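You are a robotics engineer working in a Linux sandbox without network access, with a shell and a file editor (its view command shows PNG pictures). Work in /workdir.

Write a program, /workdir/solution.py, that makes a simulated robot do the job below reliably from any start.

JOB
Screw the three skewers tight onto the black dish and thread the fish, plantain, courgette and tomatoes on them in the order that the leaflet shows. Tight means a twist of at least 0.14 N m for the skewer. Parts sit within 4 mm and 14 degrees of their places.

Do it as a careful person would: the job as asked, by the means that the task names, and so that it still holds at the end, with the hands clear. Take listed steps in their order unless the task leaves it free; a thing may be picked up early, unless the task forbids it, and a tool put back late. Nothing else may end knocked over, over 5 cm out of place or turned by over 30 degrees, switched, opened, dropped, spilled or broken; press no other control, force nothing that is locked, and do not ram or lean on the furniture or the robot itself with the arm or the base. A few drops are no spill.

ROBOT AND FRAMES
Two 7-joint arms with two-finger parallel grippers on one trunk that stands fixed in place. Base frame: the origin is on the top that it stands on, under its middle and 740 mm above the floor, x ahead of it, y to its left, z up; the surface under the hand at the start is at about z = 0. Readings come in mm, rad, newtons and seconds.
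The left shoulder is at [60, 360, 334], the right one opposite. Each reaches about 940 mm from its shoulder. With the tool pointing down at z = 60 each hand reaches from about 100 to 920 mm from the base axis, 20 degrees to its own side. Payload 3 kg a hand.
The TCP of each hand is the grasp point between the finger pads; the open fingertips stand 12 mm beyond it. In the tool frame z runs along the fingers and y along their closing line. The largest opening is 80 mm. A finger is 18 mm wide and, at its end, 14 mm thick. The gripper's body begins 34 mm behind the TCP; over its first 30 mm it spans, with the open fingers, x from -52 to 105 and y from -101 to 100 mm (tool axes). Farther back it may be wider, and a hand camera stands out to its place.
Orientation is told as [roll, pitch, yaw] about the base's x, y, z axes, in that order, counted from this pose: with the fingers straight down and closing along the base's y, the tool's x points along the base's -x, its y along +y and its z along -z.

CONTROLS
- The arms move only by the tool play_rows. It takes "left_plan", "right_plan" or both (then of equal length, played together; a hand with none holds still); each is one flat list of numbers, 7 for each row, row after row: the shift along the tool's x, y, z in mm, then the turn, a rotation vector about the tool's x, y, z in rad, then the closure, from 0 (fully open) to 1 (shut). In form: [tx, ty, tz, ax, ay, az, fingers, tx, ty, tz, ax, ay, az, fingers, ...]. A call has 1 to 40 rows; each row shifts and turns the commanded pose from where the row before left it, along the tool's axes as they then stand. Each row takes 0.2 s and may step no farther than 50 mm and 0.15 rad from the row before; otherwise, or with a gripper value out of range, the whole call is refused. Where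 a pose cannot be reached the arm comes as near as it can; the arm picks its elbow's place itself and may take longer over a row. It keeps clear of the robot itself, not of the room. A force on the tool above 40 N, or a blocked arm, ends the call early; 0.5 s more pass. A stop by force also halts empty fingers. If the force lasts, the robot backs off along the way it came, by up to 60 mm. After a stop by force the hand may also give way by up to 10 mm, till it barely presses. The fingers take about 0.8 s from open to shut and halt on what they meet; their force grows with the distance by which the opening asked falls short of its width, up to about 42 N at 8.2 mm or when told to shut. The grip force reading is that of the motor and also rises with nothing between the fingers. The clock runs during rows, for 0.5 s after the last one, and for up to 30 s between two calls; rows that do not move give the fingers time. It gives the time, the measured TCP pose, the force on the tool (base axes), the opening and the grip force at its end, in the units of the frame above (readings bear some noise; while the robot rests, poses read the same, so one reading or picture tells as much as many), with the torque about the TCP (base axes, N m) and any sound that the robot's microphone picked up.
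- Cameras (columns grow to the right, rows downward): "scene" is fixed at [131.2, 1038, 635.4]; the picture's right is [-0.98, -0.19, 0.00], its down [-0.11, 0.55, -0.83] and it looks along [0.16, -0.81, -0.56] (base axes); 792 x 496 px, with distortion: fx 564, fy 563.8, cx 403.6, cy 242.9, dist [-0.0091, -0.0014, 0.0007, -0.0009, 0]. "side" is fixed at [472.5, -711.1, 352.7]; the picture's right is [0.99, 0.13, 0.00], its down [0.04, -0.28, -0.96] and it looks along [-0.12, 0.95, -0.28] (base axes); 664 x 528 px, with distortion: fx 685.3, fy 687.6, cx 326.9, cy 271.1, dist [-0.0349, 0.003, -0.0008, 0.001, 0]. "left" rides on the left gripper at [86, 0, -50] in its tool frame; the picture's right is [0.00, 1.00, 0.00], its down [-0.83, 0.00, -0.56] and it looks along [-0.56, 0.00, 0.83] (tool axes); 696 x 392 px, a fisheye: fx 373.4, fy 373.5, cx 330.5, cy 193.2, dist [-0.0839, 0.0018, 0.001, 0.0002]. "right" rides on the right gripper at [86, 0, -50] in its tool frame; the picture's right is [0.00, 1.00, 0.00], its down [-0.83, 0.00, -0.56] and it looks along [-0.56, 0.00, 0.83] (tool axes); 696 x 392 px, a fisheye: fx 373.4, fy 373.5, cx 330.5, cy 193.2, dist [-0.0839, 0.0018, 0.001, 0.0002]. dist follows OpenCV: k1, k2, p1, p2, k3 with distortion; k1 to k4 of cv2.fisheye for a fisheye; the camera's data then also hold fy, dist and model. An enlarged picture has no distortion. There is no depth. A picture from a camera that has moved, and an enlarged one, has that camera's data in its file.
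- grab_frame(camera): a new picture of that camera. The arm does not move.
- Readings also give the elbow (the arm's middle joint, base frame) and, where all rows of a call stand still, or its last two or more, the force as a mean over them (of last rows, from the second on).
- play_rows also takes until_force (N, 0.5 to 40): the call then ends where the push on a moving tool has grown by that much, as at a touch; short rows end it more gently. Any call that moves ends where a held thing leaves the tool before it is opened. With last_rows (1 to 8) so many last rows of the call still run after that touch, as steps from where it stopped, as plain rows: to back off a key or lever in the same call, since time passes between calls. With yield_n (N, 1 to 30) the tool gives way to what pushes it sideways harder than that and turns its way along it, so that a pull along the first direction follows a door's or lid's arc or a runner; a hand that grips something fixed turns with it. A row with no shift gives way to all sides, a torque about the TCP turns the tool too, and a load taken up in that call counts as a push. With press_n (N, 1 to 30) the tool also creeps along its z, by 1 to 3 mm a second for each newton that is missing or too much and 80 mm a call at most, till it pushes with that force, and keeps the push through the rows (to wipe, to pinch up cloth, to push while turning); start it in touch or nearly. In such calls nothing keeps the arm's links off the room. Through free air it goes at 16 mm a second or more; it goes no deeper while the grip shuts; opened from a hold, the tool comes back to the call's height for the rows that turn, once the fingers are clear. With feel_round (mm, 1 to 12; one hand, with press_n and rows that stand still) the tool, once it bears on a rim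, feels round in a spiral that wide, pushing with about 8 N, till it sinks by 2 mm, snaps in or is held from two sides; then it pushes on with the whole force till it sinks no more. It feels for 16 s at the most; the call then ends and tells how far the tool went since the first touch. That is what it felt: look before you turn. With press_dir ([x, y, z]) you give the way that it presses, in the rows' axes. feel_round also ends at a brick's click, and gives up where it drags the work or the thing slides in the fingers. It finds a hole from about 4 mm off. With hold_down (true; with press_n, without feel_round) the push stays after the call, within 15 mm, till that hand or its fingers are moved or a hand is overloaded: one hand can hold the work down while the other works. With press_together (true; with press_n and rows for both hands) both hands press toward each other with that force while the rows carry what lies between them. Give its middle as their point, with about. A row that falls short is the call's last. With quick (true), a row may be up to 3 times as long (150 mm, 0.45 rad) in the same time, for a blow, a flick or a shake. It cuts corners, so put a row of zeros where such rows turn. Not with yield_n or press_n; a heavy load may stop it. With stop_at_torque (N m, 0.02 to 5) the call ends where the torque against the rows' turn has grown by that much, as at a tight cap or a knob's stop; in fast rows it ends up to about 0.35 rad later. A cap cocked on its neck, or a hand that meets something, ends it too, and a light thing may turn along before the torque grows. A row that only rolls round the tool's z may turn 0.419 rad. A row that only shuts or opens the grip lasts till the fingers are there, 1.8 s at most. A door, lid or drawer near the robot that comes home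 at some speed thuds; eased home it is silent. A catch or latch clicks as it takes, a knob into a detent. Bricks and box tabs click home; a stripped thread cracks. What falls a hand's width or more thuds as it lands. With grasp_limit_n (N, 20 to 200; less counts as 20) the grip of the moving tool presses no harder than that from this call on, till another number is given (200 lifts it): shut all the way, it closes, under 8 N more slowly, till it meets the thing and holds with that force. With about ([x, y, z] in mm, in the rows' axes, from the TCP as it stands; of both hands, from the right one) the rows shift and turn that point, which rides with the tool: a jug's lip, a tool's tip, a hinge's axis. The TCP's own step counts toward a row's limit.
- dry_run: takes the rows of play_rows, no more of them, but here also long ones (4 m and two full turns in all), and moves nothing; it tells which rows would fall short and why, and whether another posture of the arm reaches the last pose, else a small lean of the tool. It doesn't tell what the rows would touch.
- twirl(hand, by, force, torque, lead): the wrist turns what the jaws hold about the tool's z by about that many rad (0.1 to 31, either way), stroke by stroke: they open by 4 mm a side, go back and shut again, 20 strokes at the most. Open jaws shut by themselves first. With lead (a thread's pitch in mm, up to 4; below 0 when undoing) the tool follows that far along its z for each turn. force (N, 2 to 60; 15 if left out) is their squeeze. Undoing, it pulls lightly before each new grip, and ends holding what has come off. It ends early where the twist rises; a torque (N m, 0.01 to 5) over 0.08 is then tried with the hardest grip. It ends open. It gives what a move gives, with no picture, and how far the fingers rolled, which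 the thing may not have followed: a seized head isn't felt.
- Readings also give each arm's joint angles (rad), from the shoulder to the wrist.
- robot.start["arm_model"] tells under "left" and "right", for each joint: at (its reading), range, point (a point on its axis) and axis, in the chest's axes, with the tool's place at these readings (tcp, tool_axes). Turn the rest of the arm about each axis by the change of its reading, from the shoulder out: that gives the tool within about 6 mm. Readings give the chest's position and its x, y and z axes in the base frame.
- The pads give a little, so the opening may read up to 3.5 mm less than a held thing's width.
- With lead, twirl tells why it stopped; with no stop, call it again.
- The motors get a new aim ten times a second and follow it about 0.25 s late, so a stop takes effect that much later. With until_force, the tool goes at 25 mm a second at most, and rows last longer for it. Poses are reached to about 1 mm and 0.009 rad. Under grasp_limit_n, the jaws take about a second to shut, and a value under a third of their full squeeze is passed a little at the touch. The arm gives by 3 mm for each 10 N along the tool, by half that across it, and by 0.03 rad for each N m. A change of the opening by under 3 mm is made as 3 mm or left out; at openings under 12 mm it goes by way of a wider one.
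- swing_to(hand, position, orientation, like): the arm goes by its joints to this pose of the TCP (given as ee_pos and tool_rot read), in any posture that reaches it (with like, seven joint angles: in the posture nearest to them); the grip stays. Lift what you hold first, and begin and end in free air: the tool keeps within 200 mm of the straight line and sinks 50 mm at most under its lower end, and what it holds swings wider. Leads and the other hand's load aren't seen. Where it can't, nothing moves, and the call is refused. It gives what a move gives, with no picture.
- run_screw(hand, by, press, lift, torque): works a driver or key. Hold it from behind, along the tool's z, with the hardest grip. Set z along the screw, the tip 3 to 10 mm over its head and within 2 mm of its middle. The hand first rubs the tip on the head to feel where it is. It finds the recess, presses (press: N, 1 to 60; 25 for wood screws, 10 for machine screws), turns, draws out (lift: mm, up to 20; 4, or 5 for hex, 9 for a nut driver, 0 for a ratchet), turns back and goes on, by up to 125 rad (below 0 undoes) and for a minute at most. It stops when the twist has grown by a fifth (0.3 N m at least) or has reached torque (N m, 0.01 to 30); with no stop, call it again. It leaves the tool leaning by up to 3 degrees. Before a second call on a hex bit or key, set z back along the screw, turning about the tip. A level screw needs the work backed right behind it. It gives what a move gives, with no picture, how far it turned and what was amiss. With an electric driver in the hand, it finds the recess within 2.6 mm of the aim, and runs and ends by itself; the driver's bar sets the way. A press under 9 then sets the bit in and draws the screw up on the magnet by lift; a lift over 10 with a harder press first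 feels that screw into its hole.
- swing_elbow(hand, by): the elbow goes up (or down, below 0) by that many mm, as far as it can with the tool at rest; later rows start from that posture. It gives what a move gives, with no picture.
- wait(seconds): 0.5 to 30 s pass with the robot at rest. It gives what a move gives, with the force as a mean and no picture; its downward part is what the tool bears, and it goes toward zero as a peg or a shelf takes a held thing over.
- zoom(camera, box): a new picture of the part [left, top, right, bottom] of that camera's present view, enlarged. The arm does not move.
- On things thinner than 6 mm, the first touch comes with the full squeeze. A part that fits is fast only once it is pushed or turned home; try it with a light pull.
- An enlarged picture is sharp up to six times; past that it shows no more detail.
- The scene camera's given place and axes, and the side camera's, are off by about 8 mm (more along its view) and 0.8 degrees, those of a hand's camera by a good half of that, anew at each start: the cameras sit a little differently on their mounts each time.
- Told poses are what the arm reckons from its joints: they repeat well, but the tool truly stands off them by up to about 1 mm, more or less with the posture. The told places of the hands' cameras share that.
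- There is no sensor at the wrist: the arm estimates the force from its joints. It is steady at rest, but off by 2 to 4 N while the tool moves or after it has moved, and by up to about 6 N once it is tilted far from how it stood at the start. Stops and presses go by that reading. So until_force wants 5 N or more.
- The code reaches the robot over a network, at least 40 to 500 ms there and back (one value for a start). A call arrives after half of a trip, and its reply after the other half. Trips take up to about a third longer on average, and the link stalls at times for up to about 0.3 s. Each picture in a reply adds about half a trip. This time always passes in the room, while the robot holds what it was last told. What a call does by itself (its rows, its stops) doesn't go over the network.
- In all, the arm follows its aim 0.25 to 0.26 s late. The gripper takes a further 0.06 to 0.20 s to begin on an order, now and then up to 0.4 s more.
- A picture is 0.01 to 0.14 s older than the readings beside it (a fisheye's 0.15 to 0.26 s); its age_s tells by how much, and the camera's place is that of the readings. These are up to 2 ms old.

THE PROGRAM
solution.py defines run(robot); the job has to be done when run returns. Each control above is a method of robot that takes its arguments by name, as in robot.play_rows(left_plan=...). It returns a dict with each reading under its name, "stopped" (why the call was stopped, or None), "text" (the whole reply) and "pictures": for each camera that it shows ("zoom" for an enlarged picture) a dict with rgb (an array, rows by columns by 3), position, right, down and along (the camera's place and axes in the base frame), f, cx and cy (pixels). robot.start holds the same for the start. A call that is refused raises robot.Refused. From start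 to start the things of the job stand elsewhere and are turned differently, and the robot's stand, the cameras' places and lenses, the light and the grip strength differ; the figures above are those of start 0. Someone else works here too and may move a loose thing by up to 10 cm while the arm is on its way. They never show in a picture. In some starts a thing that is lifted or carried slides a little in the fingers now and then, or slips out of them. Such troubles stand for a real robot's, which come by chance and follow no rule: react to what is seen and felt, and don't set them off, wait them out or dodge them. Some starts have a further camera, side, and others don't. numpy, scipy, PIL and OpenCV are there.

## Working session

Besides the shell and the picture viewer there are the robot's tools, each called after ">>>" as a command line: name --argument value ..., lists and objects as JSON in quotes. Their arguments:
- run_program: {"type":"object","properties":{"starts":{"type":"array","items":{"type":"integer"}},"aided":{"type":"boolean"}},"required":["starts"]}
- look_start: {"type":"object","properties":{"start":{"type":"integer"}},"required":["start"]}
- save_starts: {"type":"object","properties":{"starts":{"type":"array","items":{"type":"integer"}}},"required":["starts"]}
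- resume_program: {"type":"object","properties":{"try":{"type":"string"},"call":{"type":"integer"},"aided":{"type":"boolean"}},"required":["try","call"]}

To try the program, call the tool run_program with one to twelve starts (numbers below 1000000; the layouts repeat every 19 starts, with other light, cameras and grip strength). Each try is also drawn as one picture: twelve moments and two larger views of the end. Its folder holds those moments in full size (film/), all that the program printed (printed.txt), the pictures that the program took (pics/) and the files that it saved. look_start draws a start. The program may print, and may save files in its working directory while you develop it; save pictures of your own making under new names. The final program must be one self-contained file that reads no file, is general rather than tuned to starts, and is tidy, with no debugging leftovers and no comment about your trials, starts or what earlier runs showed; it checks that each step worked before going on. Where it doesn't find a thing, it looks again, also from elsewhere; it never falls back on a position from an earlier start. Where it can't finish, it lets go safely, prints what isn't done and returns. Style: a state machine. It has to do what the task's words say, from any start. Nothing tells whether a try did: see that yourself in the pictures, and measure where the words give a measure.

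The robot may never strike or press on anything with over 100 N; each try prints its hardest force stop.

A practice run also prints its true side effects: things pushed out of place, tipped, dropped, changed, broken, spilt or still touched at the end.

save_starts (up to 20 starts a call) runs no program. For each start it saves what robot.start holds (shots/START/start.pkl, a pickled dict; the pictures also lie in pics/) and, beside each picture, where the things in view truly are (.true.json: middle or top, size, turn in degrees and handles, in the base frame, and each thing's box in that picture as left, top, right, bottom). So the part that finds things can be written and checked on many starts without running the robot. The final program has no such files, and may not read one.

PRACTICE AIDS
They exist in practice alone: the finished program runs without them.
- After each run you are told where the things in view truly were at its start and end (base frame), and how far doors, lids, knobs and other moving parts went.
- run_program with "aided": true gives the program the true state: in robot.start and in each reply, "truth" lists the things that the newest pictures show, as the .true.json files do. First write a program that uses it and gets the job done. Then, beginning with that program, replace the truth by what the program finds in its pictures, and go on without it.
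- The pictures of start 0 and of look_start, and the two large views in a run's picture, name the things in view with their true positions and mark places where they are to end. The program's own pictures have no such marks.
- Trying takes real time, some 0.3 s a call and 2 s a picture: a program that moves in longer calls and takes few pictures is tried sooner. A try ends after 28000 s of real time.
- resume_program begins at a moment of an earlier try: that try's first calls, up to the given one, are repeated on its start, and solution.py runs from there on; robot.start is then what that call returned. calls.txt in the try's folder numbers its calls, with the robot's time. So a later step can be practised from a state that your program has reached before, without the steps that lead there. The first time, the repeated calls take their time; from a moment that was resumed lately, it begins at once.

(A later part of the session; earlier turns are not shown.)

```bash
cd /workdir; cat src/d_things.py src/e_arm.py
```

```text
from c_view import *


def ring(radius, z):
    return np.column_stack([radius * np.cos(AROUND), radius * np.sin(AROUND), np.full(len(AROUND), z)])


def barrel(*levels):
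    """A body that is the same upside down, from (radius, z) of its upper half."""
    return np.vstack([ring(radius, side * z) for radius, z in levels for side in (1, -1)])


class Kind:
    """A sort of food. Its hole runs along its own z; skin or a corner marks its own -y."""

    def __init__(self, name, height, body, seed, face=None, corners=0):
        self.name, self.height, self.body = name, height, body
        self.seed, self.face, self.corners = seed, face, corners
        self.reach = np.linalg.norm(body, axis=1).max()


SQUARE = 18.35 - 1.73 * np.cos(4 * AROUND) + 0.2 * np.cos(8 * AROUND)
PENTAGON = 19.6 + 0.65 * np.cos(5 * (AROUND + np.pi / 2))
BALL = [(15.9 * np.cos(a), 17.0 * np.sin(a)) for a in np.linspace(0.07, 0.965, 7)]
FISH = Kind("fish", 25, barrel((SQUARE, 11), (SQUARE - 0.8, 12.5)), "pink", corners=4)
PLANTAIN = Kind("plantain", 21, barrel((PENTAGON, 9.5), (PENTAGON - 1, 10.5)), "orange or peel", PENTAGON - 1.2, 5)
COURGETTE = Kind("courgette", 17, barrel((20.9, 7.5), (20, 8.5)), "pale or rind", 19.8)
TOMATO = Kind("tomato", 28, barrel(*BALL), "tomato")
SKEWER = Kind("skewer", 0, ring(12, -1), "grey")  # seen by the top of its nut
KINDS = (FISH, PLANTAIN, COURGETTE, TOMATO)
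NUT_HEIGHT = 18.5
TEETH = 18  # round a nut
SOFT = (FISH, TOMATO)  # the jaws' least firm grip, of 20 N, would dent these
DIMMEST = {FISH: 0.3, SKEWER: 0.6}  # of its brightest part: these two have nearly the black dish's hue


def fit(misfit, start, spread, widths=(4, 3, 2, 1.5, 1, 0.7, 0.7, 0.7)):
    """The numbers, within about their spread of the start, that leave the least misfit."""
    start, spread = np.array(start, float), np.array(spread, float)
    x = start.copy()
    for width in widths:
        errors = misfit(x)
        J = np.column_stack([misfit(x + step) - errors for step in np.diag(spread * 0.02)]) / 0.02
        weighted = J.T / (1 + (errors / width) ** 2) / width**2
        pull = weighted @ errors + (x - start) / spread
        x -= spread * np.linalg.solve(weighted @ J + np.eye(len(x)), pull)
    return x


def agreement(errors):
    """From 0 to 1: the share of the errors that are well under a millimetre."""
    return np.mean(1 / (1 + (errors / 0.8) ** 2))


def disc(size):
    size = int(size) // 2 * 2 + 1
    return cv2.getStructuringElement(cv2.MORPH_ELLIPSE, (size, size))


def patches(mask, thinnest):
    """The labels, areas and middles of a mask's patches, without what is thinner than given."""
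    mask = cv2.morphologyEx(mask.astype(np.uint8), cv2.MORPH_OPEN, disc(max(thinnest, 3)))
    _, labels, stats, middles = cv2.connectedComponentsWithStats(mask)
    return labels, stats[1:, cv2.CC_STAT_AREA], middles[1:]


def seeds(view, kind):
    """The mask that gives away a kind in a wide view. Grey that borders on flesh is a fish's skin, not a nut."""
    mask = view.masks[kind.seed] & view.open
    if kind not in (FISH, SKEWER):
        return mask
    flesh, wood = (patches(view.masks[name], size)[0] > 0 for name, size in (("pink", 3), ("orange", 11)))
    flesh = ndimage.binary_dilation(flesh, iterations=2) & ~cv2.dilate(np.uint8(wood), disc(25)).astype(bool)
    labels, areas, _ = patches(view.masks["grey"] & view.open, 3)
    rims = ndimage.grey_dilation(labels, 3) * (labels == 0)
    bordering = ndimage.mean(flesh, rims, 1 + np.arange(len(areas))) > 0.2
    small = areas < 2000 * view.scale(view.eye * [1, 1, 0]) ** 2
    skin = ndimage.binary_dilation(np.isin(labels, 1 + np.flatnonzero(bordering & (small | (kind is SKEWER)))))
    return mask | skin if kind is FISH else mask & ~skin


def lumps(patch, scale, kind):
    """The middles of the things of this kind that a patch can be, where up to three may touch."""
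    thinnest = {SKEWER: 8, TOMATO: 5}.get(kind, 12)
    labels, areas, _ = patches(patch if kind is SKEWER else ndimage.binary_fill_holes(patch), thinnest * scale)
    for label, area in enumerate(areas / scale**2, 1):
        pixels = np.float32(np.argwhere(labels == label)[:, ::-1])
        for count in (n for n in (1, 2, 3) if (190 if n == 1 else 1.3 * kind.reach**2) < area / n < 5 * kind.reach**2):
            rounds = cv2.TERM_CRITERIA_MAX_ITER, 20, 0
            _, nearest, middles = cv2.kmeans(pixels, count, None, rounds, 3, cv2.KMEANS_PP_CENTERS)
            if np.linalg.norm(pixels - middles[nearest[:, 0]], axis=1).max() < (kind.reach + 7) * scale:
                yield from middles
                break


class Glimpse:
    """What one view shows of a piece: its outline, its cut face and its hole."""

    def __init__(self, view, kind, near, within=9):
        self.view, self.kind, self.sight = view, kind, unit(near - view.eye)
        scale = view.scale(near)
        inside = view.circle(near, kind.reach + within) & view.open
        trusted = cv2.erode(inside.astype(np.uint8), disc(5)) > 0
        backdrop = view.masks["fish"] & ~view.masks["pink"] & inside & ~trusted
        if kind is FISH and backdrop.sum() > 0.1 * (inside & ~trusted).sum():  # paper, or the dish, is nearly as pink
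            inside &= view.red > (np.median(view.red[backdrop]) + np.percentile(view.red[inside], 85)) / 2
        if kind in DIMMEST and inside.any():
            light = view.rgb[..., 0] * (view.masks[kind.name] & inside)
            inside &= light > DIMMEST[kind] * np.percentile(light[inside], 95)
        seed = patches(view.masks[kind.seed] & inside, 2.5 * scale)[0] > 0
        labels = patches(view.masks[kind.name] & inside, 1.5 * scale)[0]
        patch = solid(np.isin(labels, labels[seed & (labels > 0)]), 7 * scale)
        self.outline = Outline(view, patch, trusted)
        self.found = patch.sum() > (120 if kind is SKEWER else 250) * scale**2 and len(self.outline.pixels) > 40
        self.face = self.hole = None
        if not self.found:
            return
        face = patches(seed & view.masks["cut face"], 2.5 * scale)[0] > 0
        if kind in (FISH, TOMATO):
            self.hole = self.find_hole(patch, scale)
        elif kind.face is not None and face.sum() > 300 * scale**2:
            self.face = Outline(view, solid(face, 7 * scale), trusted)

    def find_hole(self, patch, scale):
        red = cv2.GaussianBlur(self.view.rgb[..., 0].astype(np.float32), (0, 0), 0.6 * scale)
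        lid = cv2.morphologyEx(red * patch, cv2.MORPH_CLOSE, np.ones((int(11 * scale) // 2 * 2 + 1,) * 2))
        depth = (1 - red / (lid + 1)) * cv2.erode(patch.astype(np.uint8), disc(3 * scale))
        if depth.max() < 0.4:
            return None
        labels = ndimage.label(depth > 0.7 * depth.max())[0]
        pixel = ndimage.center_of_mass(labels == labels.flat[depth.argmax()])[::-1]
        return self.view.axes @ self.view.local_rays(pixel)[0]

    def misfit(self, centre, axes):
        kind, sight = self.kind, self.view.eye - centre
        errors = [self.outline.misfit(kind.body @ axes.T + centre)]
        side = 1 if sight @ axes[:, 2] > 0 else -1
        if self.face:
            errors.append(self.face.misfit(ring(kind.face, side * kind.height / 2) @ axes.T + centre))
        if self.hole is not None:
            mouth = side * (kind.height / 2 - 3) * axes[:, 2]
            errors.append(np.repeat(np.cross(mouth - sight, self.hole) * 0.4, 12))
        return np.concatenate(errors)


def crossing(lines):
    """The point nearest to some lines, each given by a point and a direction."""
    across = [np.eye(3) - np.outer(way, way) for _, way in lines]
    return np.linalg.solve(sum(across), sum(a @ point for a, (point, _) in zip(across, lines)))


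def adjusted(glimpses, centre, axes, shifts, turns=()):
    """The pose that fits best, and how well, given the ways in which it may be shifted and turned and how far."""
    if not all(glimpse.found for glimpse in glimpses):
        return centre, axes, 0.0
    ways = np.array([np.r_[shift, 0, 0, 0] for shift in shifts] + [np.r_[0, 0, 0, way] for way in turns])

    def pose(x):
        change = x @ ways
        return centre + change[:3], from_rotvec(change[3:]) @ axes

    def misfit(x):
        return np.concatenate([glimpse.misfit(*pose(x)) for glimpse in glimpses])

    x = fit(misfit, np.zeros(len(ways)), np.ones(len(ways)))
    return *pose(x), agreement(misfit(x))


def fit_piece(glimpses):
    """A piece's centre and axes from two or more glimpses, and how well they agree."""
    kind = glimpses[0].kind
    middle = crossing([(g.view.eye, g.view.axes @ g.outline.facing[:, 2]) for g in glimpses])
    spins = np.arange(4) * np.pi / 2 / kind.corners if kind.corners else [0]
    tilts = [(0, 0)] + [(tilt, way) for tilt in (0.45, 1.0, np.pi / 2) for way in AROUND[::4]]
    trials = [turn("z", way) @ turn("y", tilt) @ turn("z", spin) for tilt, way in tilts for spin in spins]
    trials.sort(key=lambda axes: sum(np.log1p((g.misfit(middle, axes) / 2) ** 2).sum() for g in glimpses))
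    fits = [adjusted(glimpses, middle, axes, 5 * np.eye(3), 0.3 * np.eye(3)) for axes in trials[:4]]
    centre, axes, quality = max(fits, key=lambda found: found[2])
    return centre, axes if axes[2, 2] > 0 else axes @ turn("y", np.pi), quality


def rod_showing(view, nuts, ways):
    """For each guess of a nut's middle and its rod's way: how much of the rod shows as a thin grey stripe."""
    points = nuts[:, None] + ways[:, None] * np.linspace(24, 128, 14)[:, None]
    aside = np.cross(ways, nuts - view.eye)
    aside = 5.5 * aside[:, None] / np.linalg.norm(aside, axis=1)[:, None, None]
    colours = np.log(cv2.GaussianBlur(view.rgb.astype(np.float32), (0, 0), 1) + 10) * view.open[..., None]
    left, middle, right = (
        cv2.remap(colours, np.float32(view.pixels(points + side * aside)).reshape(len(nuts), -1, 2), None, 1)
        for side in (-1, 0, 1)
    )
    stripe = np.clip(((middle - left) * (middle - right)).sum(axis=2), 0, None) ** 0.5
    metal = view.sample(view.masks["metal"], points).reshape(stripe.shape)
    return (np.tanh(stripe / 0.3) * (0.3 + 0.7 * metal)).mean(axis=1)


def fit_tilted(views, nut):
    """The pose of a skewer that leans or lies with its nut near a point, and how well its rod shows there."""
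    random = np.random.default_rng(0)
    guesses = np.c_[random.normal(nut, 2, (30000, 3)), random.uniform([-np.pi, -0.35], [np.pi, 1.5], (30000, 2))]
    for _ in range(7):
        yaw, pitch = guesses[:, 3:].T
        ways = np.column_stack([np.cos(yaw) * np.cos(pitch), np.sin(yaw) * np.cos(pitch), np.sin(pitch)])
        showing = np.array([rod_showing(view, guesses[:, :3], ways) for view in views])
        best = np.argsort(((guesses[:, :3] - nut) ** 2).sum(axis=1) / 800 - showing.mean(axis=0))[:20]
        found, quality = guesses[best[0]], showing[:, best[0]].min()
        guesses = np.repeat(guesses[best], 60, axis=0) + random.normal(0, [0.6, 0.6, 0.6, 0.008, 0.012], (1200, 5))
    axes = turn("z", found[3]) @ turn("y", np.pi / 2 - found[4])
    return found[:3] + NUT_HEIGHT / 2 * axes[:, 2], axes, quality


def fit_skewer(glimpses):
    """The pose of a skewer that stands, leans or lies, and how well the glimpses agree."""
    nut = crossing([(g.view.eye, g.sight) for g in glimpses])
    tilted = fit_tilted([g.view.wide for g in glimpses], nut - 6 * UP)  # a nut shows its lit upper side
    if tilted[2] > 0.55 and tilted[1][2, 2] < np.cos(np.radians(7)):
        return tilted
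    return adjusted(glimpses, nut, np.eye(3), 5 * np.eye(3))


def skin_showing(view, centre, axes):
    """Above 0 where a view shows a fish chunk's -y side as skin, below 0 as flesh; the squarer on, the more."""
    side = centre + [(x, -16.8, z) for x in np.linspace(-9, 9, 7) for z in np.linspace(-7, 7, 5)] @ axes.T
    facing = -axes[:, 1] @ unit(view.eye - side.mean(axis=0))
    shown, flesh = view.sample(view.open, side), view.sample(view.masks["flesh"], side)
    return max(facing - 0.08, 0) * np.mean(shown * (0.3 - flesh))


def skin_sides(views, centre, axes):
    """A fish chunk's axes, turned in each way that may bring its skin to its own -y, the likeliest first."""
    options = [axes @ turn("z", angle) for angle in AROUND[::10]]
    showing = np.array([sum(skin_showing(view, centre, turned) for view in views) for turned in options])
    first, *others = np.argsort(-showing, kind="stable")
    return [options[first]] + [options[i] for i in others if showing[first] < 0.03 and showing[i] > -0.03]


def askew(view, kind, centre, axes):
    """By how much a piece with corners is turned from these axes, going by the straight edges of its upper face."""
    half = 180 // kind.corners
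    side = kind.body[:, 1].max() + np.arange(-5, 2.6, 0.5)[:, None] + 1j * np.linspace(-8, 8, 17)
    flat = np.exp(1j * np.radians(np.arange(360) + 90 - half))[:, None, None] * side
    points = centre + np.stack([flat.real, flat.imag, np.full(flat.shape, kind.height / 2)], axis=-1) @ axes.T
    colours = np.log(cv2.GaussianBlur(view.rgb.astype(np.float32), (0, 0), 0.4 * view.scale(centre)) + 15)
    samples = cv2.remap(colours, np.float32(view.pixels(points)).reshape(360, -1, 2), None, cv2.INTER_LINEAR)
    steps = np.linalg.norm(np.diff(samples.reshape(*flat.shape, 3), axis=1), axis=3)
    edges = np.sqrt(steps).mean(axis=2).max(axis=1)
    return np.radians(edges.reshape(kind.corners, -1).sum(axis=0).argmax() - half)


def knurl(view, near):
    """The phases of a nut's teeth, in each sixth of some circles round its rim."""
    centre = adjusted([Glimpse(view, SKEWER, near)], near, np.eye(3), 2 * np.eye(3)[:2])[0]
    angles = np.linspace(0, 2 * np.pi, 10 * TEETH, endpoint=False)
    rim = np.column_stack([np.cos(angles), np.sin(angles), 0 * angles])
    u, v = view.pixels([centre - UP + radius * rim for radius in np.linspace(11, 12.6, 9)]).T
    light = ndimage.map_coordinates(view.rgb[..., 1].astype(float), [v, u], order=1).reshape(9, -1)
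    return np.angle((light * np.exp(1j * TEETH * angles)).reshape(9, 6, -1).sum(axis=2))
from d_things import *

CAMERA = np.array([86.0, 0.0, -50.0])
CAMERA_SIGHT = unit([-0.56, 0.0, 0.83])
HAND_BOXES = [
    [(-21, -102, -46), (21, 102, -34)],  # palm
    [(-32, -103, -155), (32, 103, -44)],  # body, and the knob above it
    [(-53, -45, -95), (-28, 45, -48)],  # box behind the body
    [(69, -14, -73), (106, 14, -34)],  # camera
    [(25, -6, -98), (75, 6, -60)],  # camera stalk
    [(-52, -52, -275), (52, 52, -105)],  # wrist
]
CORNERS = np.array(list(itertools.product((0, 1), repeat=3)))
PARKING_PLACES = ((190, 830, 400.0), (150, 740, 430.0), (260, 740, 430.0))


class Trouble(Exception):
    """A step did not go as it should."""


def finger_boxes(opening):
    """The low and high corners of the fingers' parts, in the tool's frame."""
    inner = opening / 2
    one = np.array([[(-9.5, inner, -12), (9.5, inner + 14.5, 12)], [(-11, inner, -34), (11, inner + 27, -8)]])
    return np.r_[one, np.sort(one * [1, -1, 1], axis=1)]


def hand_boxes(opening):
    return np.r_[finger_boxes(opening), HAND_BOXES]


def corners(boxes):
    return boxes[:, :1] + CORNERS * (boxes[:, 1:] - boxes[:, :1])


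class Arm:
    """One arm with its gripper and camera."""

    def __init__(self, robot, side):
        self.robot, self.side = robot, side
        self.outward = 1 if side == "left" else -1
        self.joints = Kinematics(robot.start["arm_model"][side], np.array(robot.start["chest position"]))
        aside = hand_axes(self.outward * 1.3, 0.2)
        self.parking = [(np.multiply(p, [1, self.outward, 1]), aside) for p in PARKING_PLACES]
        self.bounds = None
        self.reading = robot.start
        self.aim = self.pose()
        self.closure = 0.0
        self.settled = False
        self.parked = False
        self.mount = np.zeros(6)
        self.swell = 0.0
        self.table = None

    def read(self, name):
        return np.array(self.reading[f"{self.side}_{name}"], float)

    def pose(self):
        return self.read("ee_pos"), Rotation.from_euler("xyz", self.read("tool_rot")).as_matrix() @ TOOL_DOWN

    def call(self, control, **arguments):
        """Runs a control of the robot, and tells why it was stopped, if it was."""
        self.reading = getattr(self.robot, control)(**arguments)
        self.settled = control == "wait"
        if "leant on" in self.reading["text"]:
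            print(f"Warning: the {self.side} arm has touched something.")
        if self.reading["stopped"] or control == "twirl" or "press_n" in arguments:
            self.aim = self.pose()
        return self.reading["stopped"]

    def plan(self, rows):
        return {f"{self.side}_plan": [float(x) for row in rows for x in (*row, self.closure)]}

    def rows_to(self, p, R, step):
        start, axes = self.aim
        turning = rotvec(axes.T @ R)
        count = min(40, int(max(np.linalg.norm(p - start), np.linalg.norm(turning) * 250) / step) + 1)
        stages = [axes @ from_rotvec(turning * i / count) for i in range(count)]
        return [np.r_[(p - start) @ stage, turning] / count for stage in stages]

    def can_pass(self, places):
        """Whether the robot reckons that the hand, turned as it is, gets to these places in turn."""
        p, R = self.aim
        rows = [np.r_[step @ R, 0, 0, 0] for step in np.diff([p, *places], axis=0)]
        return "every row is in reach" in self.robot.dry_run(**self.plan(rows))["text"]

    def feel(self, p, R, step=3, **options):
        """Goes straight toward a pose, and tells why it stopped short, if it did."""
        plan = self.plan(self.rows_to(p, R, step))
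        self.aim = np.array(p, float), R
        return self.call("play_rows", **plan, **options)

    def move(self, p, R, step=35):
        stopped = self.feel(p, R, step)
        if stopped or np.linalg.norm(self.pose()[0] - p) > 6:
            self.aim = self.pose()
            raise Trouble(stopped or "the arm fell short of its aim")

    def nudge(self, shift):
        """Shifts the hand from where it truly stands."""
        self.aim = self.pose()[0], self.aim[1]
        self.move(self.aim[0] + shift, self.aim[1], 10)

    def rise(self, height, step=35):
        p, R = self.aim
        if p[2] < height - 1:
            self.move(np.r_[p[:2], height], R, step)

    def swing(self, p, R, posture):
        """Goes by the joints to a pose; False where the robot knows no way there."""
        orientation = Rotation.from_matrix(R @ TOOL_DOWN).as_euler("xyz")
        try:
            stopped = self.call(
                "swing_to", hand=self.side, position=p.tolist(), orientation=orientation.tolist(), like=posture.tolist()
            )
        except self.robot.Refused:
            return False
        self.parked = False
        if stopped:
            raise Trouble(stopped)
        self.aim = p, R
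        return True

    def open(self, opening):
        if abs(self.closure - (1 - opening / 80)) > 0.01:
            self.closure = 1 - opening / 80
            self.call("play_rows", **self.plan(np.zeros((1, 6))))

    def shut(self, force):
        """Grips, and gives the opening that is left."""
        self.closure = 1.0
        self.call("play_rows", **self.plan(np.zeros((3, 6))), grasp_limit_n=force)
        return float(self.read("opening"))

    def ease_shut(self, widest, narrowest):
        """Closes a little farther each time, till the fingers just press; a large step would squeeze with 20 N."""
        opening = widest
        for _ in range(32):
            self.closure = 1 - opening / 80
            rows = [0, 0, 0, 0, 0, 0, self.closure - 0.06, 0, 0, 0, 0, 0, 0, self.closure]
            self.call("play_rows", **{f"{self.side}_plan": rows}, grasp_limit_n=200)
            force = self.read("gripper_force")
            if 1.2 < force < 9 or opening < narrowest:
                return
            opening += 0.5 if force > 9 else -0.35
        self.open(widest + 5)

    def grip(self, held):
        """Shuts the fingers on a thing, no harder than its kind bears."""
        if held.kind in SOFT:
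            self.ease_shut(held.breadth() + 1.4, min(held.breadth(), np.ptp(held.kind.body[:, 1])) - 1.5)
        else:
            self.shut(200 if held.kind is SKEWER else 20)

    def twirl(self, angle):
        """Spins what the fingers hold; gives how far they rolled, and why they stopped, if they did."""
        stopped = self.call("twirl", hand=self.side, by=angle, force=30, torque=0.2, lead=1.0)
        self.closure = 1 - float(self.read("opening")) / 80
        return float(re.search(r"fingers rolled: (-?[\d.]+)", self.reading["text"])[1]), stopped

    def picture(self):
        if not self.settled:
            self.call("wait", seconds=0.5)
        picture = self.robot.grab_frame(camera=self.side)["pictures"][self.side]
        if self.table is None:
            self.table = table_colour(picture["rgb"])
        return self.view(picture)

    def enlarged(self, wide, point, radius):
        """A close view round a point that the present wide view shows."""
        height, width = wide.rgb.shape[:2]
        middle = np.clip(wide.pixels(point)[0], 12, [width - 12, height - 12])
        half = max(radius * wide.scale(point), 20)
        extent = np.minimum(half, np.minimum(middle, [width, height] - middle))
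        box = [int(x) for x in (*(middle - extent), *(middle + extent))]
        close = self.view(self.robot.zoom(camera=self.side, box=box)["pictures"]["zoom"])
        close.wide = wide
        return close

    def view(self, picture):
        p, R = self.pose()
        view = View(picture, R, self.mount, self.table)
        padded = finger_boxes(self.read("opening")) + [[-3], [3]]
        view.open = ~np.any([view.cover(p + box @ R.T) for box in corners(padded)], axis=0)
        return view
```

```bash
cd /workdir; cat src/f_scene.py
```

```text
from e_arm import *

BOARD_TOP = 12.0
PEG_TOP = 23.0
STUD_SPACING = 73.5
DISH_FLOOR = 6.0
NUT_TOP = 36.5
ROD_LENGTH = 126.5
TIP = NUT_TOP + ROD_LENGTH
GRIP_HEIGHT = ROD_LENGTH - 24
CELL = 4
FLOOR = np.moveaxis(np.mgrid[20:740:CELL, -860:860:CELL], 0, -1).astype(float)


def rounded_box(length, width, radius, z):
    ways = np.linspace(0, 2 * np.pi, 28, endpoint=False) + np.pi / 28
    ways = np.column_stack([np.cos(ways), np.sin(ways)])
    flat = np.sign(ways) * (np.array([length, width]) / 2 - radius) + radius * ways / np.cos(np.pi / 28)
    return np.c_[flat, np.full(28, z)]


def along(outline, spacing):
    """Points all along a closed outline."""
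    sides = zip(outline, np.roll(outline, -1, axis=0))
    return np.vstack([np.linspace(a, b, int(np.linalg.norm(b - a) / spacing) + 1, endpoint=False) for a, b in sides])


def balls(points, radius):
    points = np.reshape(points, (-1, 3))
    return np.c_[points, np.full(len(points), radius)]


def column(x, y, top, radius):
    return balls([(x, y, z) for z in np.arange(0, top, radius / 2)], radius)


def wall(cells):
    """The wall behind the table, as one huge ball that touches the far edge of these cells."""
    return balls([FLOOR[cells][:, 0].max() + 1e6, 0, 0], 1e6)


ROBOT_COLUMNS = np.r_[
    column(60, 360, 420, 66),
    column(60, -360, 420, 66),
    balls([(60, side * 360, z) for side in (1, -1) for z in (0, 260, 334)], 76),
    column(0, 0, 100, 52),  # the stand between the arms, its plate and its pole
    balls([(x, y, 103) for x in (30, 57) for y in (-16, 16)], 24),
    column(-25, 0, 800, 45),
]


class Thing:
    """A piece of food or a skewer. Its axes are None till it has been seen from near."""

    def __init__(self, kind, centre, axes=None):
        self.kind, self.centre, self.axes = kind, np.array(centre, float), axes
        self.failures = 0
        self.missed = []  # the closing lines of the grasps that failed

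    def breadth(self):
        """A held thing's width between the fingers."""
        return 5 if self.kind is SKEWER else np.ptp(self.kind.body @ self.axes[1])

    def opening(self):
        return self.breadth() + 15

    def depth(self):
        """How far its lowest part lies under its centre."""
        nut = np.r_[ring(12.5, 0), ring(12.5, -NUT_HEIGHT)]
        return -((nut if self.kind is SKEWER else self.kind.body) @ self.axes[2]).min()

    def lies(self):
        return self.axes[2, 2] < 0.7

    def balls(self):
        axes = np.eye(3) if self.axes is None else self.axes
        if self.kind is SKEWER:
            rod = np.outer(np.linspace(0, ROD_LENGTH - 2.5, 32), axes[:, 2])
            nut = np.r_[ring(8, -4), ring(8, 4 - NUT_HEIGHT)][::4] @ axes.T
            return np.r_[balls(self.centre + rod, 2.5), balls(self.centre + nut, 5)]
        if self.axes is None:
            return balls(self.centre, self.kind.reach + 3)
        return np.r_[balls(self.centre + self.kind.body @ axes.T, 1), balls(self.centre, self.kind.height / 2)]


class Slab:
    """A flat thing of a known shape on the table: its middle and the way of its long side."""

    def __init__(self, x, y, yaw):
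        self.numbers = np.array([x, y, yaw])
        self.axes = turn("z", yaw)

    def place(self, points):
        return np.array(points, float) @ self.axes.T + [*self.numbers[:2], 0]

    def covers(self, point):
        return (abs((point - self.place(0 * UP)) @ self.axes)[:2] < np.divide(self.size, 2)).all()

    def outline(self, view, within):
        """The rim of the patch of its colour, as far as that lies near where its rim should."""
        grown, shrunk = (along(rounded_box(*np.add(self.size, 2 * d), 30, 12), 20) for d in (within, -within))
        band = view.cover(self.place(grown)) & ~view.cover(self.place(shrunk))
        labels, areas, _ = patches(view.masks[self.colour], 3)
        patch = np.isin(labels, 1 + np.flatnonzero(areas > 1000 * view.scale(self.place(0 * UP)) ** 2))
        return Outline(view, ndimage.binary_fill_holes(patch), band & view.open, 240)

    def outlines(self, views, within):
        """Its rim in each of the views that show enough of it."""
        return [outline for outline in (self.outline(view, within) for view in views) if len(outline.pixels) > 100]

    def misfit(self, outline, swell):
        """The swell is how many pixels the patch looks larger all round than it is."""
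        errors = np.min([outline.misfit(self.place(body)) for body in self.bodies], axis=0)
        return errors - swell / outline.view.scale(self.place(0 * UP))

    def refitted(self, views, swell, within):
        """The thing as the views show it, and how well they agree on it."""
        outlines = self.outlines(views, within)
        if not outlines:
            return self, 0.0

        def misfit(numbers):
            return np.concatenate([type(self)(*numbers).misfit(outline, swell) for outline in outlines])

        numbers = fit(misfit, self.numbers, [8, 8, 0.08])
        return type(self)(*numbers), agreement(misfit(numbers))


class Dish(Slab):
    """The black dish, whose own x points to its tab."""

    colour, size = "black", (235, 120)
    bodies = (
        np.r_[rounded_box(235, 120, 30, 17), rounded_box(229, 117, 27, 0)],
        np.r_[rounded_box(40, 49, 2, 16), rounded_box(40, 49, 2, 12)] + [121.5, 0, 0],
    )

    def stud(self, index, z):
        return self.place([(index - 1) * STUD_SPACING, 0, z])

    def near(self, other):
        return np.linalg.norm(self.stud(0, 0) - other.stud(0, 0)) < 8

    def balls(self):
        rim = np.r_[along(rounded_box(230, 115, 28, 15), 4), along(self.bodies[1][:28], 4) - [0, 0, 2]]
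        bottom = [(x, y, DISH_FLOOR - 4) for x in range(-104, 105, 8) for y in range(-48, 49, 8)]
        return np.r_[balls(self.place(rim), 2.5), balls(self.place(bottom), 4)]


class WoodenBoard(Slab):
    colour, size = "orange", (238, 208)
    bodies = (np.r_[rounded_box(*size, 1, BOARD_TOP), rounded_box(*size, 1, 0)],)

    def balls(self):
        top = [(x, y, BOARD_TOP - 2) for x in range(-114, 115, 6) for y in range(-99, 100, 6)]
        return balls(self.place(np.r_[along(rounded_box(235, 205, 1, BOARD_TOP - 2), 3), top]), 1.5)


class BlueBoard(WoodenBoard):
    colour = "blue"


class Post:
    """One of the dish's studs with what stands on it."""

    def __init__(self, index, recipe):
        self.index, self.recipe = index, recipe
        self.has_skewer = self.screwed = self.tight = False
        self.threaded = self.failures = 0
        self.askew = 0.0  # how far the piece that was threaded last has turned in its fall
        self.crooked = []

    def level(self, count):
        """The height of the top of so many pieces."""
        return NUT_TOP + sum(kind.height for kind in self.recipe[:count])

    def heights(self, kind):
        """The heights at which it has something of this kind's colour."""
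        if kind is SKEWER:
            return [25, NUT_TOP] if self.has_skewer else [25]
        tops = [self.level(n + 1) for n in range(self.threaded) if self.recipe[n] is kind]
        return [top - down for top in tops for down in (0, kind.height)]

    def pieces(self, dish):
        for n, kind in enumerate(self.recipe[: self.threaded]):
            yield Thing(kind, dish.stud(self.index, self.level(n) + kind.height / 2), dish.axes)

    def balls(self, dish):
        parts = [balls(dish.stud(self.index, 0) + ring(9, 13)[::4], 5), balls(dish.stud(self.index, 25), 4)]
        if self.has_skewer:
            parts.append(Thing(SKEWER, dish.stud(self.index, NUT_TOP + 4 * (not self.screwed))).balls())
        return np.vstack(parts + [piece.balls() for piece in self.pieces(dish)])


def votes(views, names, z):
    """For each cell of the table, how many views show one of these materials at this height over it."""
    cells = np.c_[FLOOR.reshape(-1, 2), np.full(FLOOR.size // 2, z)]
    total = sum(view.sample(np.any([view.masks[n] for n in names], axis=0) & view.open, cells) * 1 for view in views)
    return total.reshape(FLOOR.shape[:2])


def largest(cells, thinnest):
    labels, areas, _ = patches(cells, thinnest / CELL)
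    return labels == 1 + areas.argmax() if len(areas) else labels > 0


def rectangle(cells):
    """The middle of the smallest rectangle round some cells, and the way of its long side."""
    middle, (length, width), degrees = cv2.minAreaRect(np.float32(FLOOR[cells]))
    return *middle, np.radians(degrees + 90 * (width > length))


class Scene:
    """What is known of the table and the things on it."""

    def __init__(self, recipes):
        self.posts = [Post(index, recipe) for index, recipe in enumerate(recipes)]
        self.dish = None
        self.boards, self.pegs, self.loose, self.unconfirmed = [], [], [], []
        self.table = self.bare = np.ones(FLOOR.shape[:2], bool)
        self.furniture = np.r_[ROBOT_COLUMNS, wall(self.table)]

    def map_table(self, views):
        """Finds the bare table, the wall, the boards and the leaflet."""
        self.bare = patches(votes(views, ["table"], 0) > 0, 5)[0] > 0
        self.table = self.hull(largest(self.bare, 20), box=True)
        boards = [self.showing(views, board.colour, BOARD_TOP) for board in (WoodenBoard, BlueBoard)]
        if not all(cells.any() for cells in boards):
            raise Trouble("a board is not to be seen")
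        self.boards = [
            board(*rectangle(cells)).refitted(views, 0, 14)[0] for board, cells in zip((WoodenBoard, BlueBoard), boards)
        ]
        covered = self.table & ~np.any([self.bare, self.showing(views, "black", 15), *map(self.hull, boards)], axis=0)
        covered = ndimage.binary_opening(covered & (FLOOR[..., 0] > 400), np.ones((15, 15)))
        covered = self.hull(largest(covered, 20))
        ramp = np.minimum(np.cumsum(covered, axis=0) * CELL * 2 - CELL, 280)
        leaflet = balls(np.c_[FLOOR[covered], ramp[covered]], 1.5)
        self.furniture = np.vstack([ROBOT_COLUMNS, wall(self.table), leaflet, *(board.balls() for board in self.boards)])
        self.table = ndimage.binary_erosion(self.table, iterations=4, border_value=1) & ~covered

    def showing(self, views, name, z):
        """The largest stretch of the table where most views show this material at this height."""
        others = [other for other in ("table", "black", "grey", "blue") if other != name]
        return largest(solid(votes(views, [name], z) > votes(views, others, z), 20 / CELL) & self.table, 50)

    @staticmethod
    def hull(cells, box=False):
        """The cells within the convex hull of some cells, or within the smallest rectangle round them."""
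        points = np.int32(np.argwhere(cells)[:, ::-1])
        filled = np.zeros(cells.shape, np.uint8)
        if len(points):
            outline = cv2.boxPoints(cv2.minAreaRect(points)).round() if box else cv2.convexHull(points)
            cv2.fillConvexPoly(filled, np.int32(outline), 1)
        return filled > 0

    @staticmethod
    def within(cells, point):
        i, j = np.round((point[:2] - FLOOR[0, 0]) / CELL).astype(int)
        return 0 <= i < cells.shape[0] and 0 <= j < cells.shape[1] and cells[i, j]

    def find_dish(self, views, swell=0.0):
        """The dish as the views show it anywhere on the table, or None."""
        cells = self.showing(views, "black", 15)
        if cells.sum() * CELL**2 < 15000:
            return None
        *middle, yaw = rectangle(cells)
        guesses = [Dish(*(middle - 9 * turn("z", a)[:2, 0]), a) for a in (yaw, yaw + np.pi)]
        if self.dish:
            guesses = [max(guesses, key=lambda guess: guess.axes[:, 0] @ self.dish.axes[:, 0])]
        return max((guess.refitted(views, swell, 28) for guess in guesses), key=lambda found: found[1])[0]

    def sightings(self, view, kind):
        """Where a wide view shows patches of the colour and size of a loose thing of this kind."""
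        taken = [self.dish.stud(post.index, z) for post in self.posts for z in post.heights(kind)]
        if kind is PLANTAIN:
            view = self.without_wood(view)
        labels, _, middles = patches(seeds(view, kind), 3)
        places = []
        for label, (box, middle) in enumerate(zip(ndimage.find_objects(labels), middles), 1):
            roughly = view.at_height(middle, 25)[0]
            for pixel in lumps(np.pad(labels[box] == label, 1), view.scale(roughly), kind):
                height = self.ground(roughly) + (11 if kind in (COURGETTE, PLANTAIN) else 18)
                place = view.at_height(pixel + [box[1].start - 1, box[0].start - 1], height)[0]
                sight = unit(place - view.eye)
                on_post = any(np.linalg.norm(np.cross(point - view.eye, sight)) < kind.reach for point in taken)
                on_robot = (np.linalg.norm(ROBOT_COLUMNS[:, :3] - place, axis=1) < ROBOT_COLUMNS[:, 3]).any()
                whole = view.sample(view.open, place + ring(16, 0)).all()
                if whole and self.within(self.table, place) and not (on_post or on_robot):
                    places.append(place)
        return places

    def find_things(self, views):
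        """Lists the loose things anew: of each kind as many as are still wanted, the most often seen."""
        earlier, self.loose, ranked = self.loose, [], []
        for kind in (SKEWER, *KINDS):
            seen = [(place, view) for view in views for place in self.sightings(view, kind)]
            seen.sort(key=lambda pair: unit(pair[0] - pair[1].eye)[2])
            witnesses = {}
            for place, view in seen:
                same = (thing for thing in witnesses if np.linalg.norm(thing.centre - place) < 25)
                witnesses.setdefault(next(same, Thing(kind, place)), set()).add(view)
            doubts = np.reshape([thing.centre for thing in self.unconfirmed if thing.kind is kind], (-1, 3))
            for thing, its_views in witnesses.items():
                doubted = (np.linalg.norm(doubts - thing.centre, axis=1) < 25).sum()
                ranked.append((len(its_views) / 3**doubted, thing))
        for _, thing in sorted(ranked, key=lambda pair: -pair[0]):
            lacking = sum(other.kind is thing.kind for other in self.loose) < self.wanted(thing.kind)
            if lacking and all(np.linalg.norm(other.centre - thing.centre) > 20 for other in self.loose):
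                self.loose.append(thing)
        for thing, old in itertools.product(self.loose, earlier):
            if thing.kind is old.kind and np.linalg.norm((thing.centre - old.centre)[:2]) < 15:
                thing.failures = old.failures

    def wanted(self, kind):
        if kind is SKEWER:
            return sum(not post.has_skewer for post in self.posts)
        return sum(post.recipe[post.threaded :].count(kind) for post in self.posts)

    def follow(self, view, in_hand=None):
        """Notes where a wide view shows that things have been moved; gives where it shows each."""
        shown = {}
        for kind in (SKEWER, *KINDS):
            things = [thing for thing in self.loose if thing.kind is kind and thing is not in_hand]
            places = self.sightings(view, kind) if things else []
            pairs = sorted(
                (np.linalg.norm(np.cross(thing.centre - place, unit(place - view.eye))), i, j)
                for (i, thing), (j, place) in itertools.product(enumerate(things), enumerate(places))
            )
            taken = []
            for moved, i, j in pairs:
                thing = things[i]
                if thing in shown or j in taken or moved > 140:
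                    continue
                if moved > 17:
                    if not view.sample(view.open, thing.centre)[0]:
                        continue
                    thing.centre, thing.axes = places[j], None
                shown[thing] = places[j]
                taken.append(j)
        return shown

    def put_on(self, post, thing):
        self.loose.remove(thing)
        post.threaded += thing.kind is not SKEWER
        post.has_skewer = True

    def neighbours(self, body):
        """The loose things that may be in a hand's way to a body of balls, the nearest first."""
        gaps = {thing: distance.cdist(body[:, :3], thing.balls()[:, :3]).min() for thing in self.loose}
        return sorted((thing for thing in gaps if 0 < gaps[thing] < 110), key=gaps.get)

    def ground(self, point):
        """The height of what a thing stands on at a point."""
        return DISH_FLOOR if self.dish.covers(point) else BOARD_TOP * any(board.covers(point) for board in self.boards)

    def resting_pose(self, glimpses):
        """A loose thing's pose, and how well it fits; one that stands nearly level on the ground is put so."""
        kind = glimpses[0].kind
        centre, axes, quality = fit_skewer(glimpses) if kind is SKEWER else fit_piece(glimpses)
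        up = axes[:, np.abs(axes[2]).argmax() if kind is FISH else 2]
        if abs(up[2]) < np.cos(np.radians(7 if kind is SKEWER else 14)):
            return centre, axes, quality
        level = from_rotvec(np.cross(up, UP) * np.sign(up[2])) @ axes
        height = self.ground(centre) + Thing(kind, centre, level).depth()
        if abs(centre[2] - height) < 5:
            centre[2] = height
        return adjusted(glimpses, centre, level, 3 * np.eye(3)[:2], [0.1 * UP] * (kind.corners > 0))[:2] + (quality,)

    def without_wood(self, view):
        """The view with the wooden board, a shade less green and too large, taken out of the plantain's masks."""
        top = self.boards[0].balls()[:, :3]
        board = ndimage.binary_dilation(view.cover(top), iterations=8)
        ungreen = view.red + view.blue
        shades = ungreen[board & view.masks["orange"]]
        if not len(shades):
            return view
        labels, areas, _ = patches(board & (ungreen > np.percentile(shades, 70) - 0.018), 3)
        large = 1 + np.flatnonzero(areas > 1500 * view.scale(top.mean(axis=0)) ** 2)
        wood = np.isin(labels, np.r_[large, labels[[1, -2]].ravel(), labels[:, [1, -2]].ravel()]) & (labels > 0)
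        view = copy.copy(view)
        view.masks = {**view.masks, **{name: view.masks[name] & ~wood for name in ("plantain", PLANTAIN.seed)}}
        return view

    def glimpse(self, view, thing, near, within):
        """A glimpse of a thing near a point, kept apart from the pieces beside it."""
        beside = [other for other in self.loose if other is not thing and other.kind is not SKEWER]
        beside = [other for other in beside if 20 < np.linalg.norm(other.centre - near) < 55]
        posts = [post for post in self.posts if 20 < np.linalg.norm((self.dish.stud(post.index, 0) - near)[:2]) < 55]
        beside += [piece for post in posts for piece in post.pieces(self.dish)]
        view = view.without([other.balls() for other in beside])
        if self.dish.covers(near):
            view.masks = {**view.masks, "fish": view.masks["flesh"]}  # the dish has the hue of a fish's skin
        return Glimpse(self.without_wood(view) if thing.kind is PLANTAIN else view, thing.kind, near, within)

    def obstacles(self, *without):
        """Everything that a hand must keep off, as balls."""
        parts = [self.furniture, *self.pegs] + [thing.balls() for thing in self.loose if thing not in without]
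        if self.dish:
            parts += [self.dish.balls()] + [post.balls(self.dish) for post in self.posts if post not in without]
        return np.vstack(parts)
```

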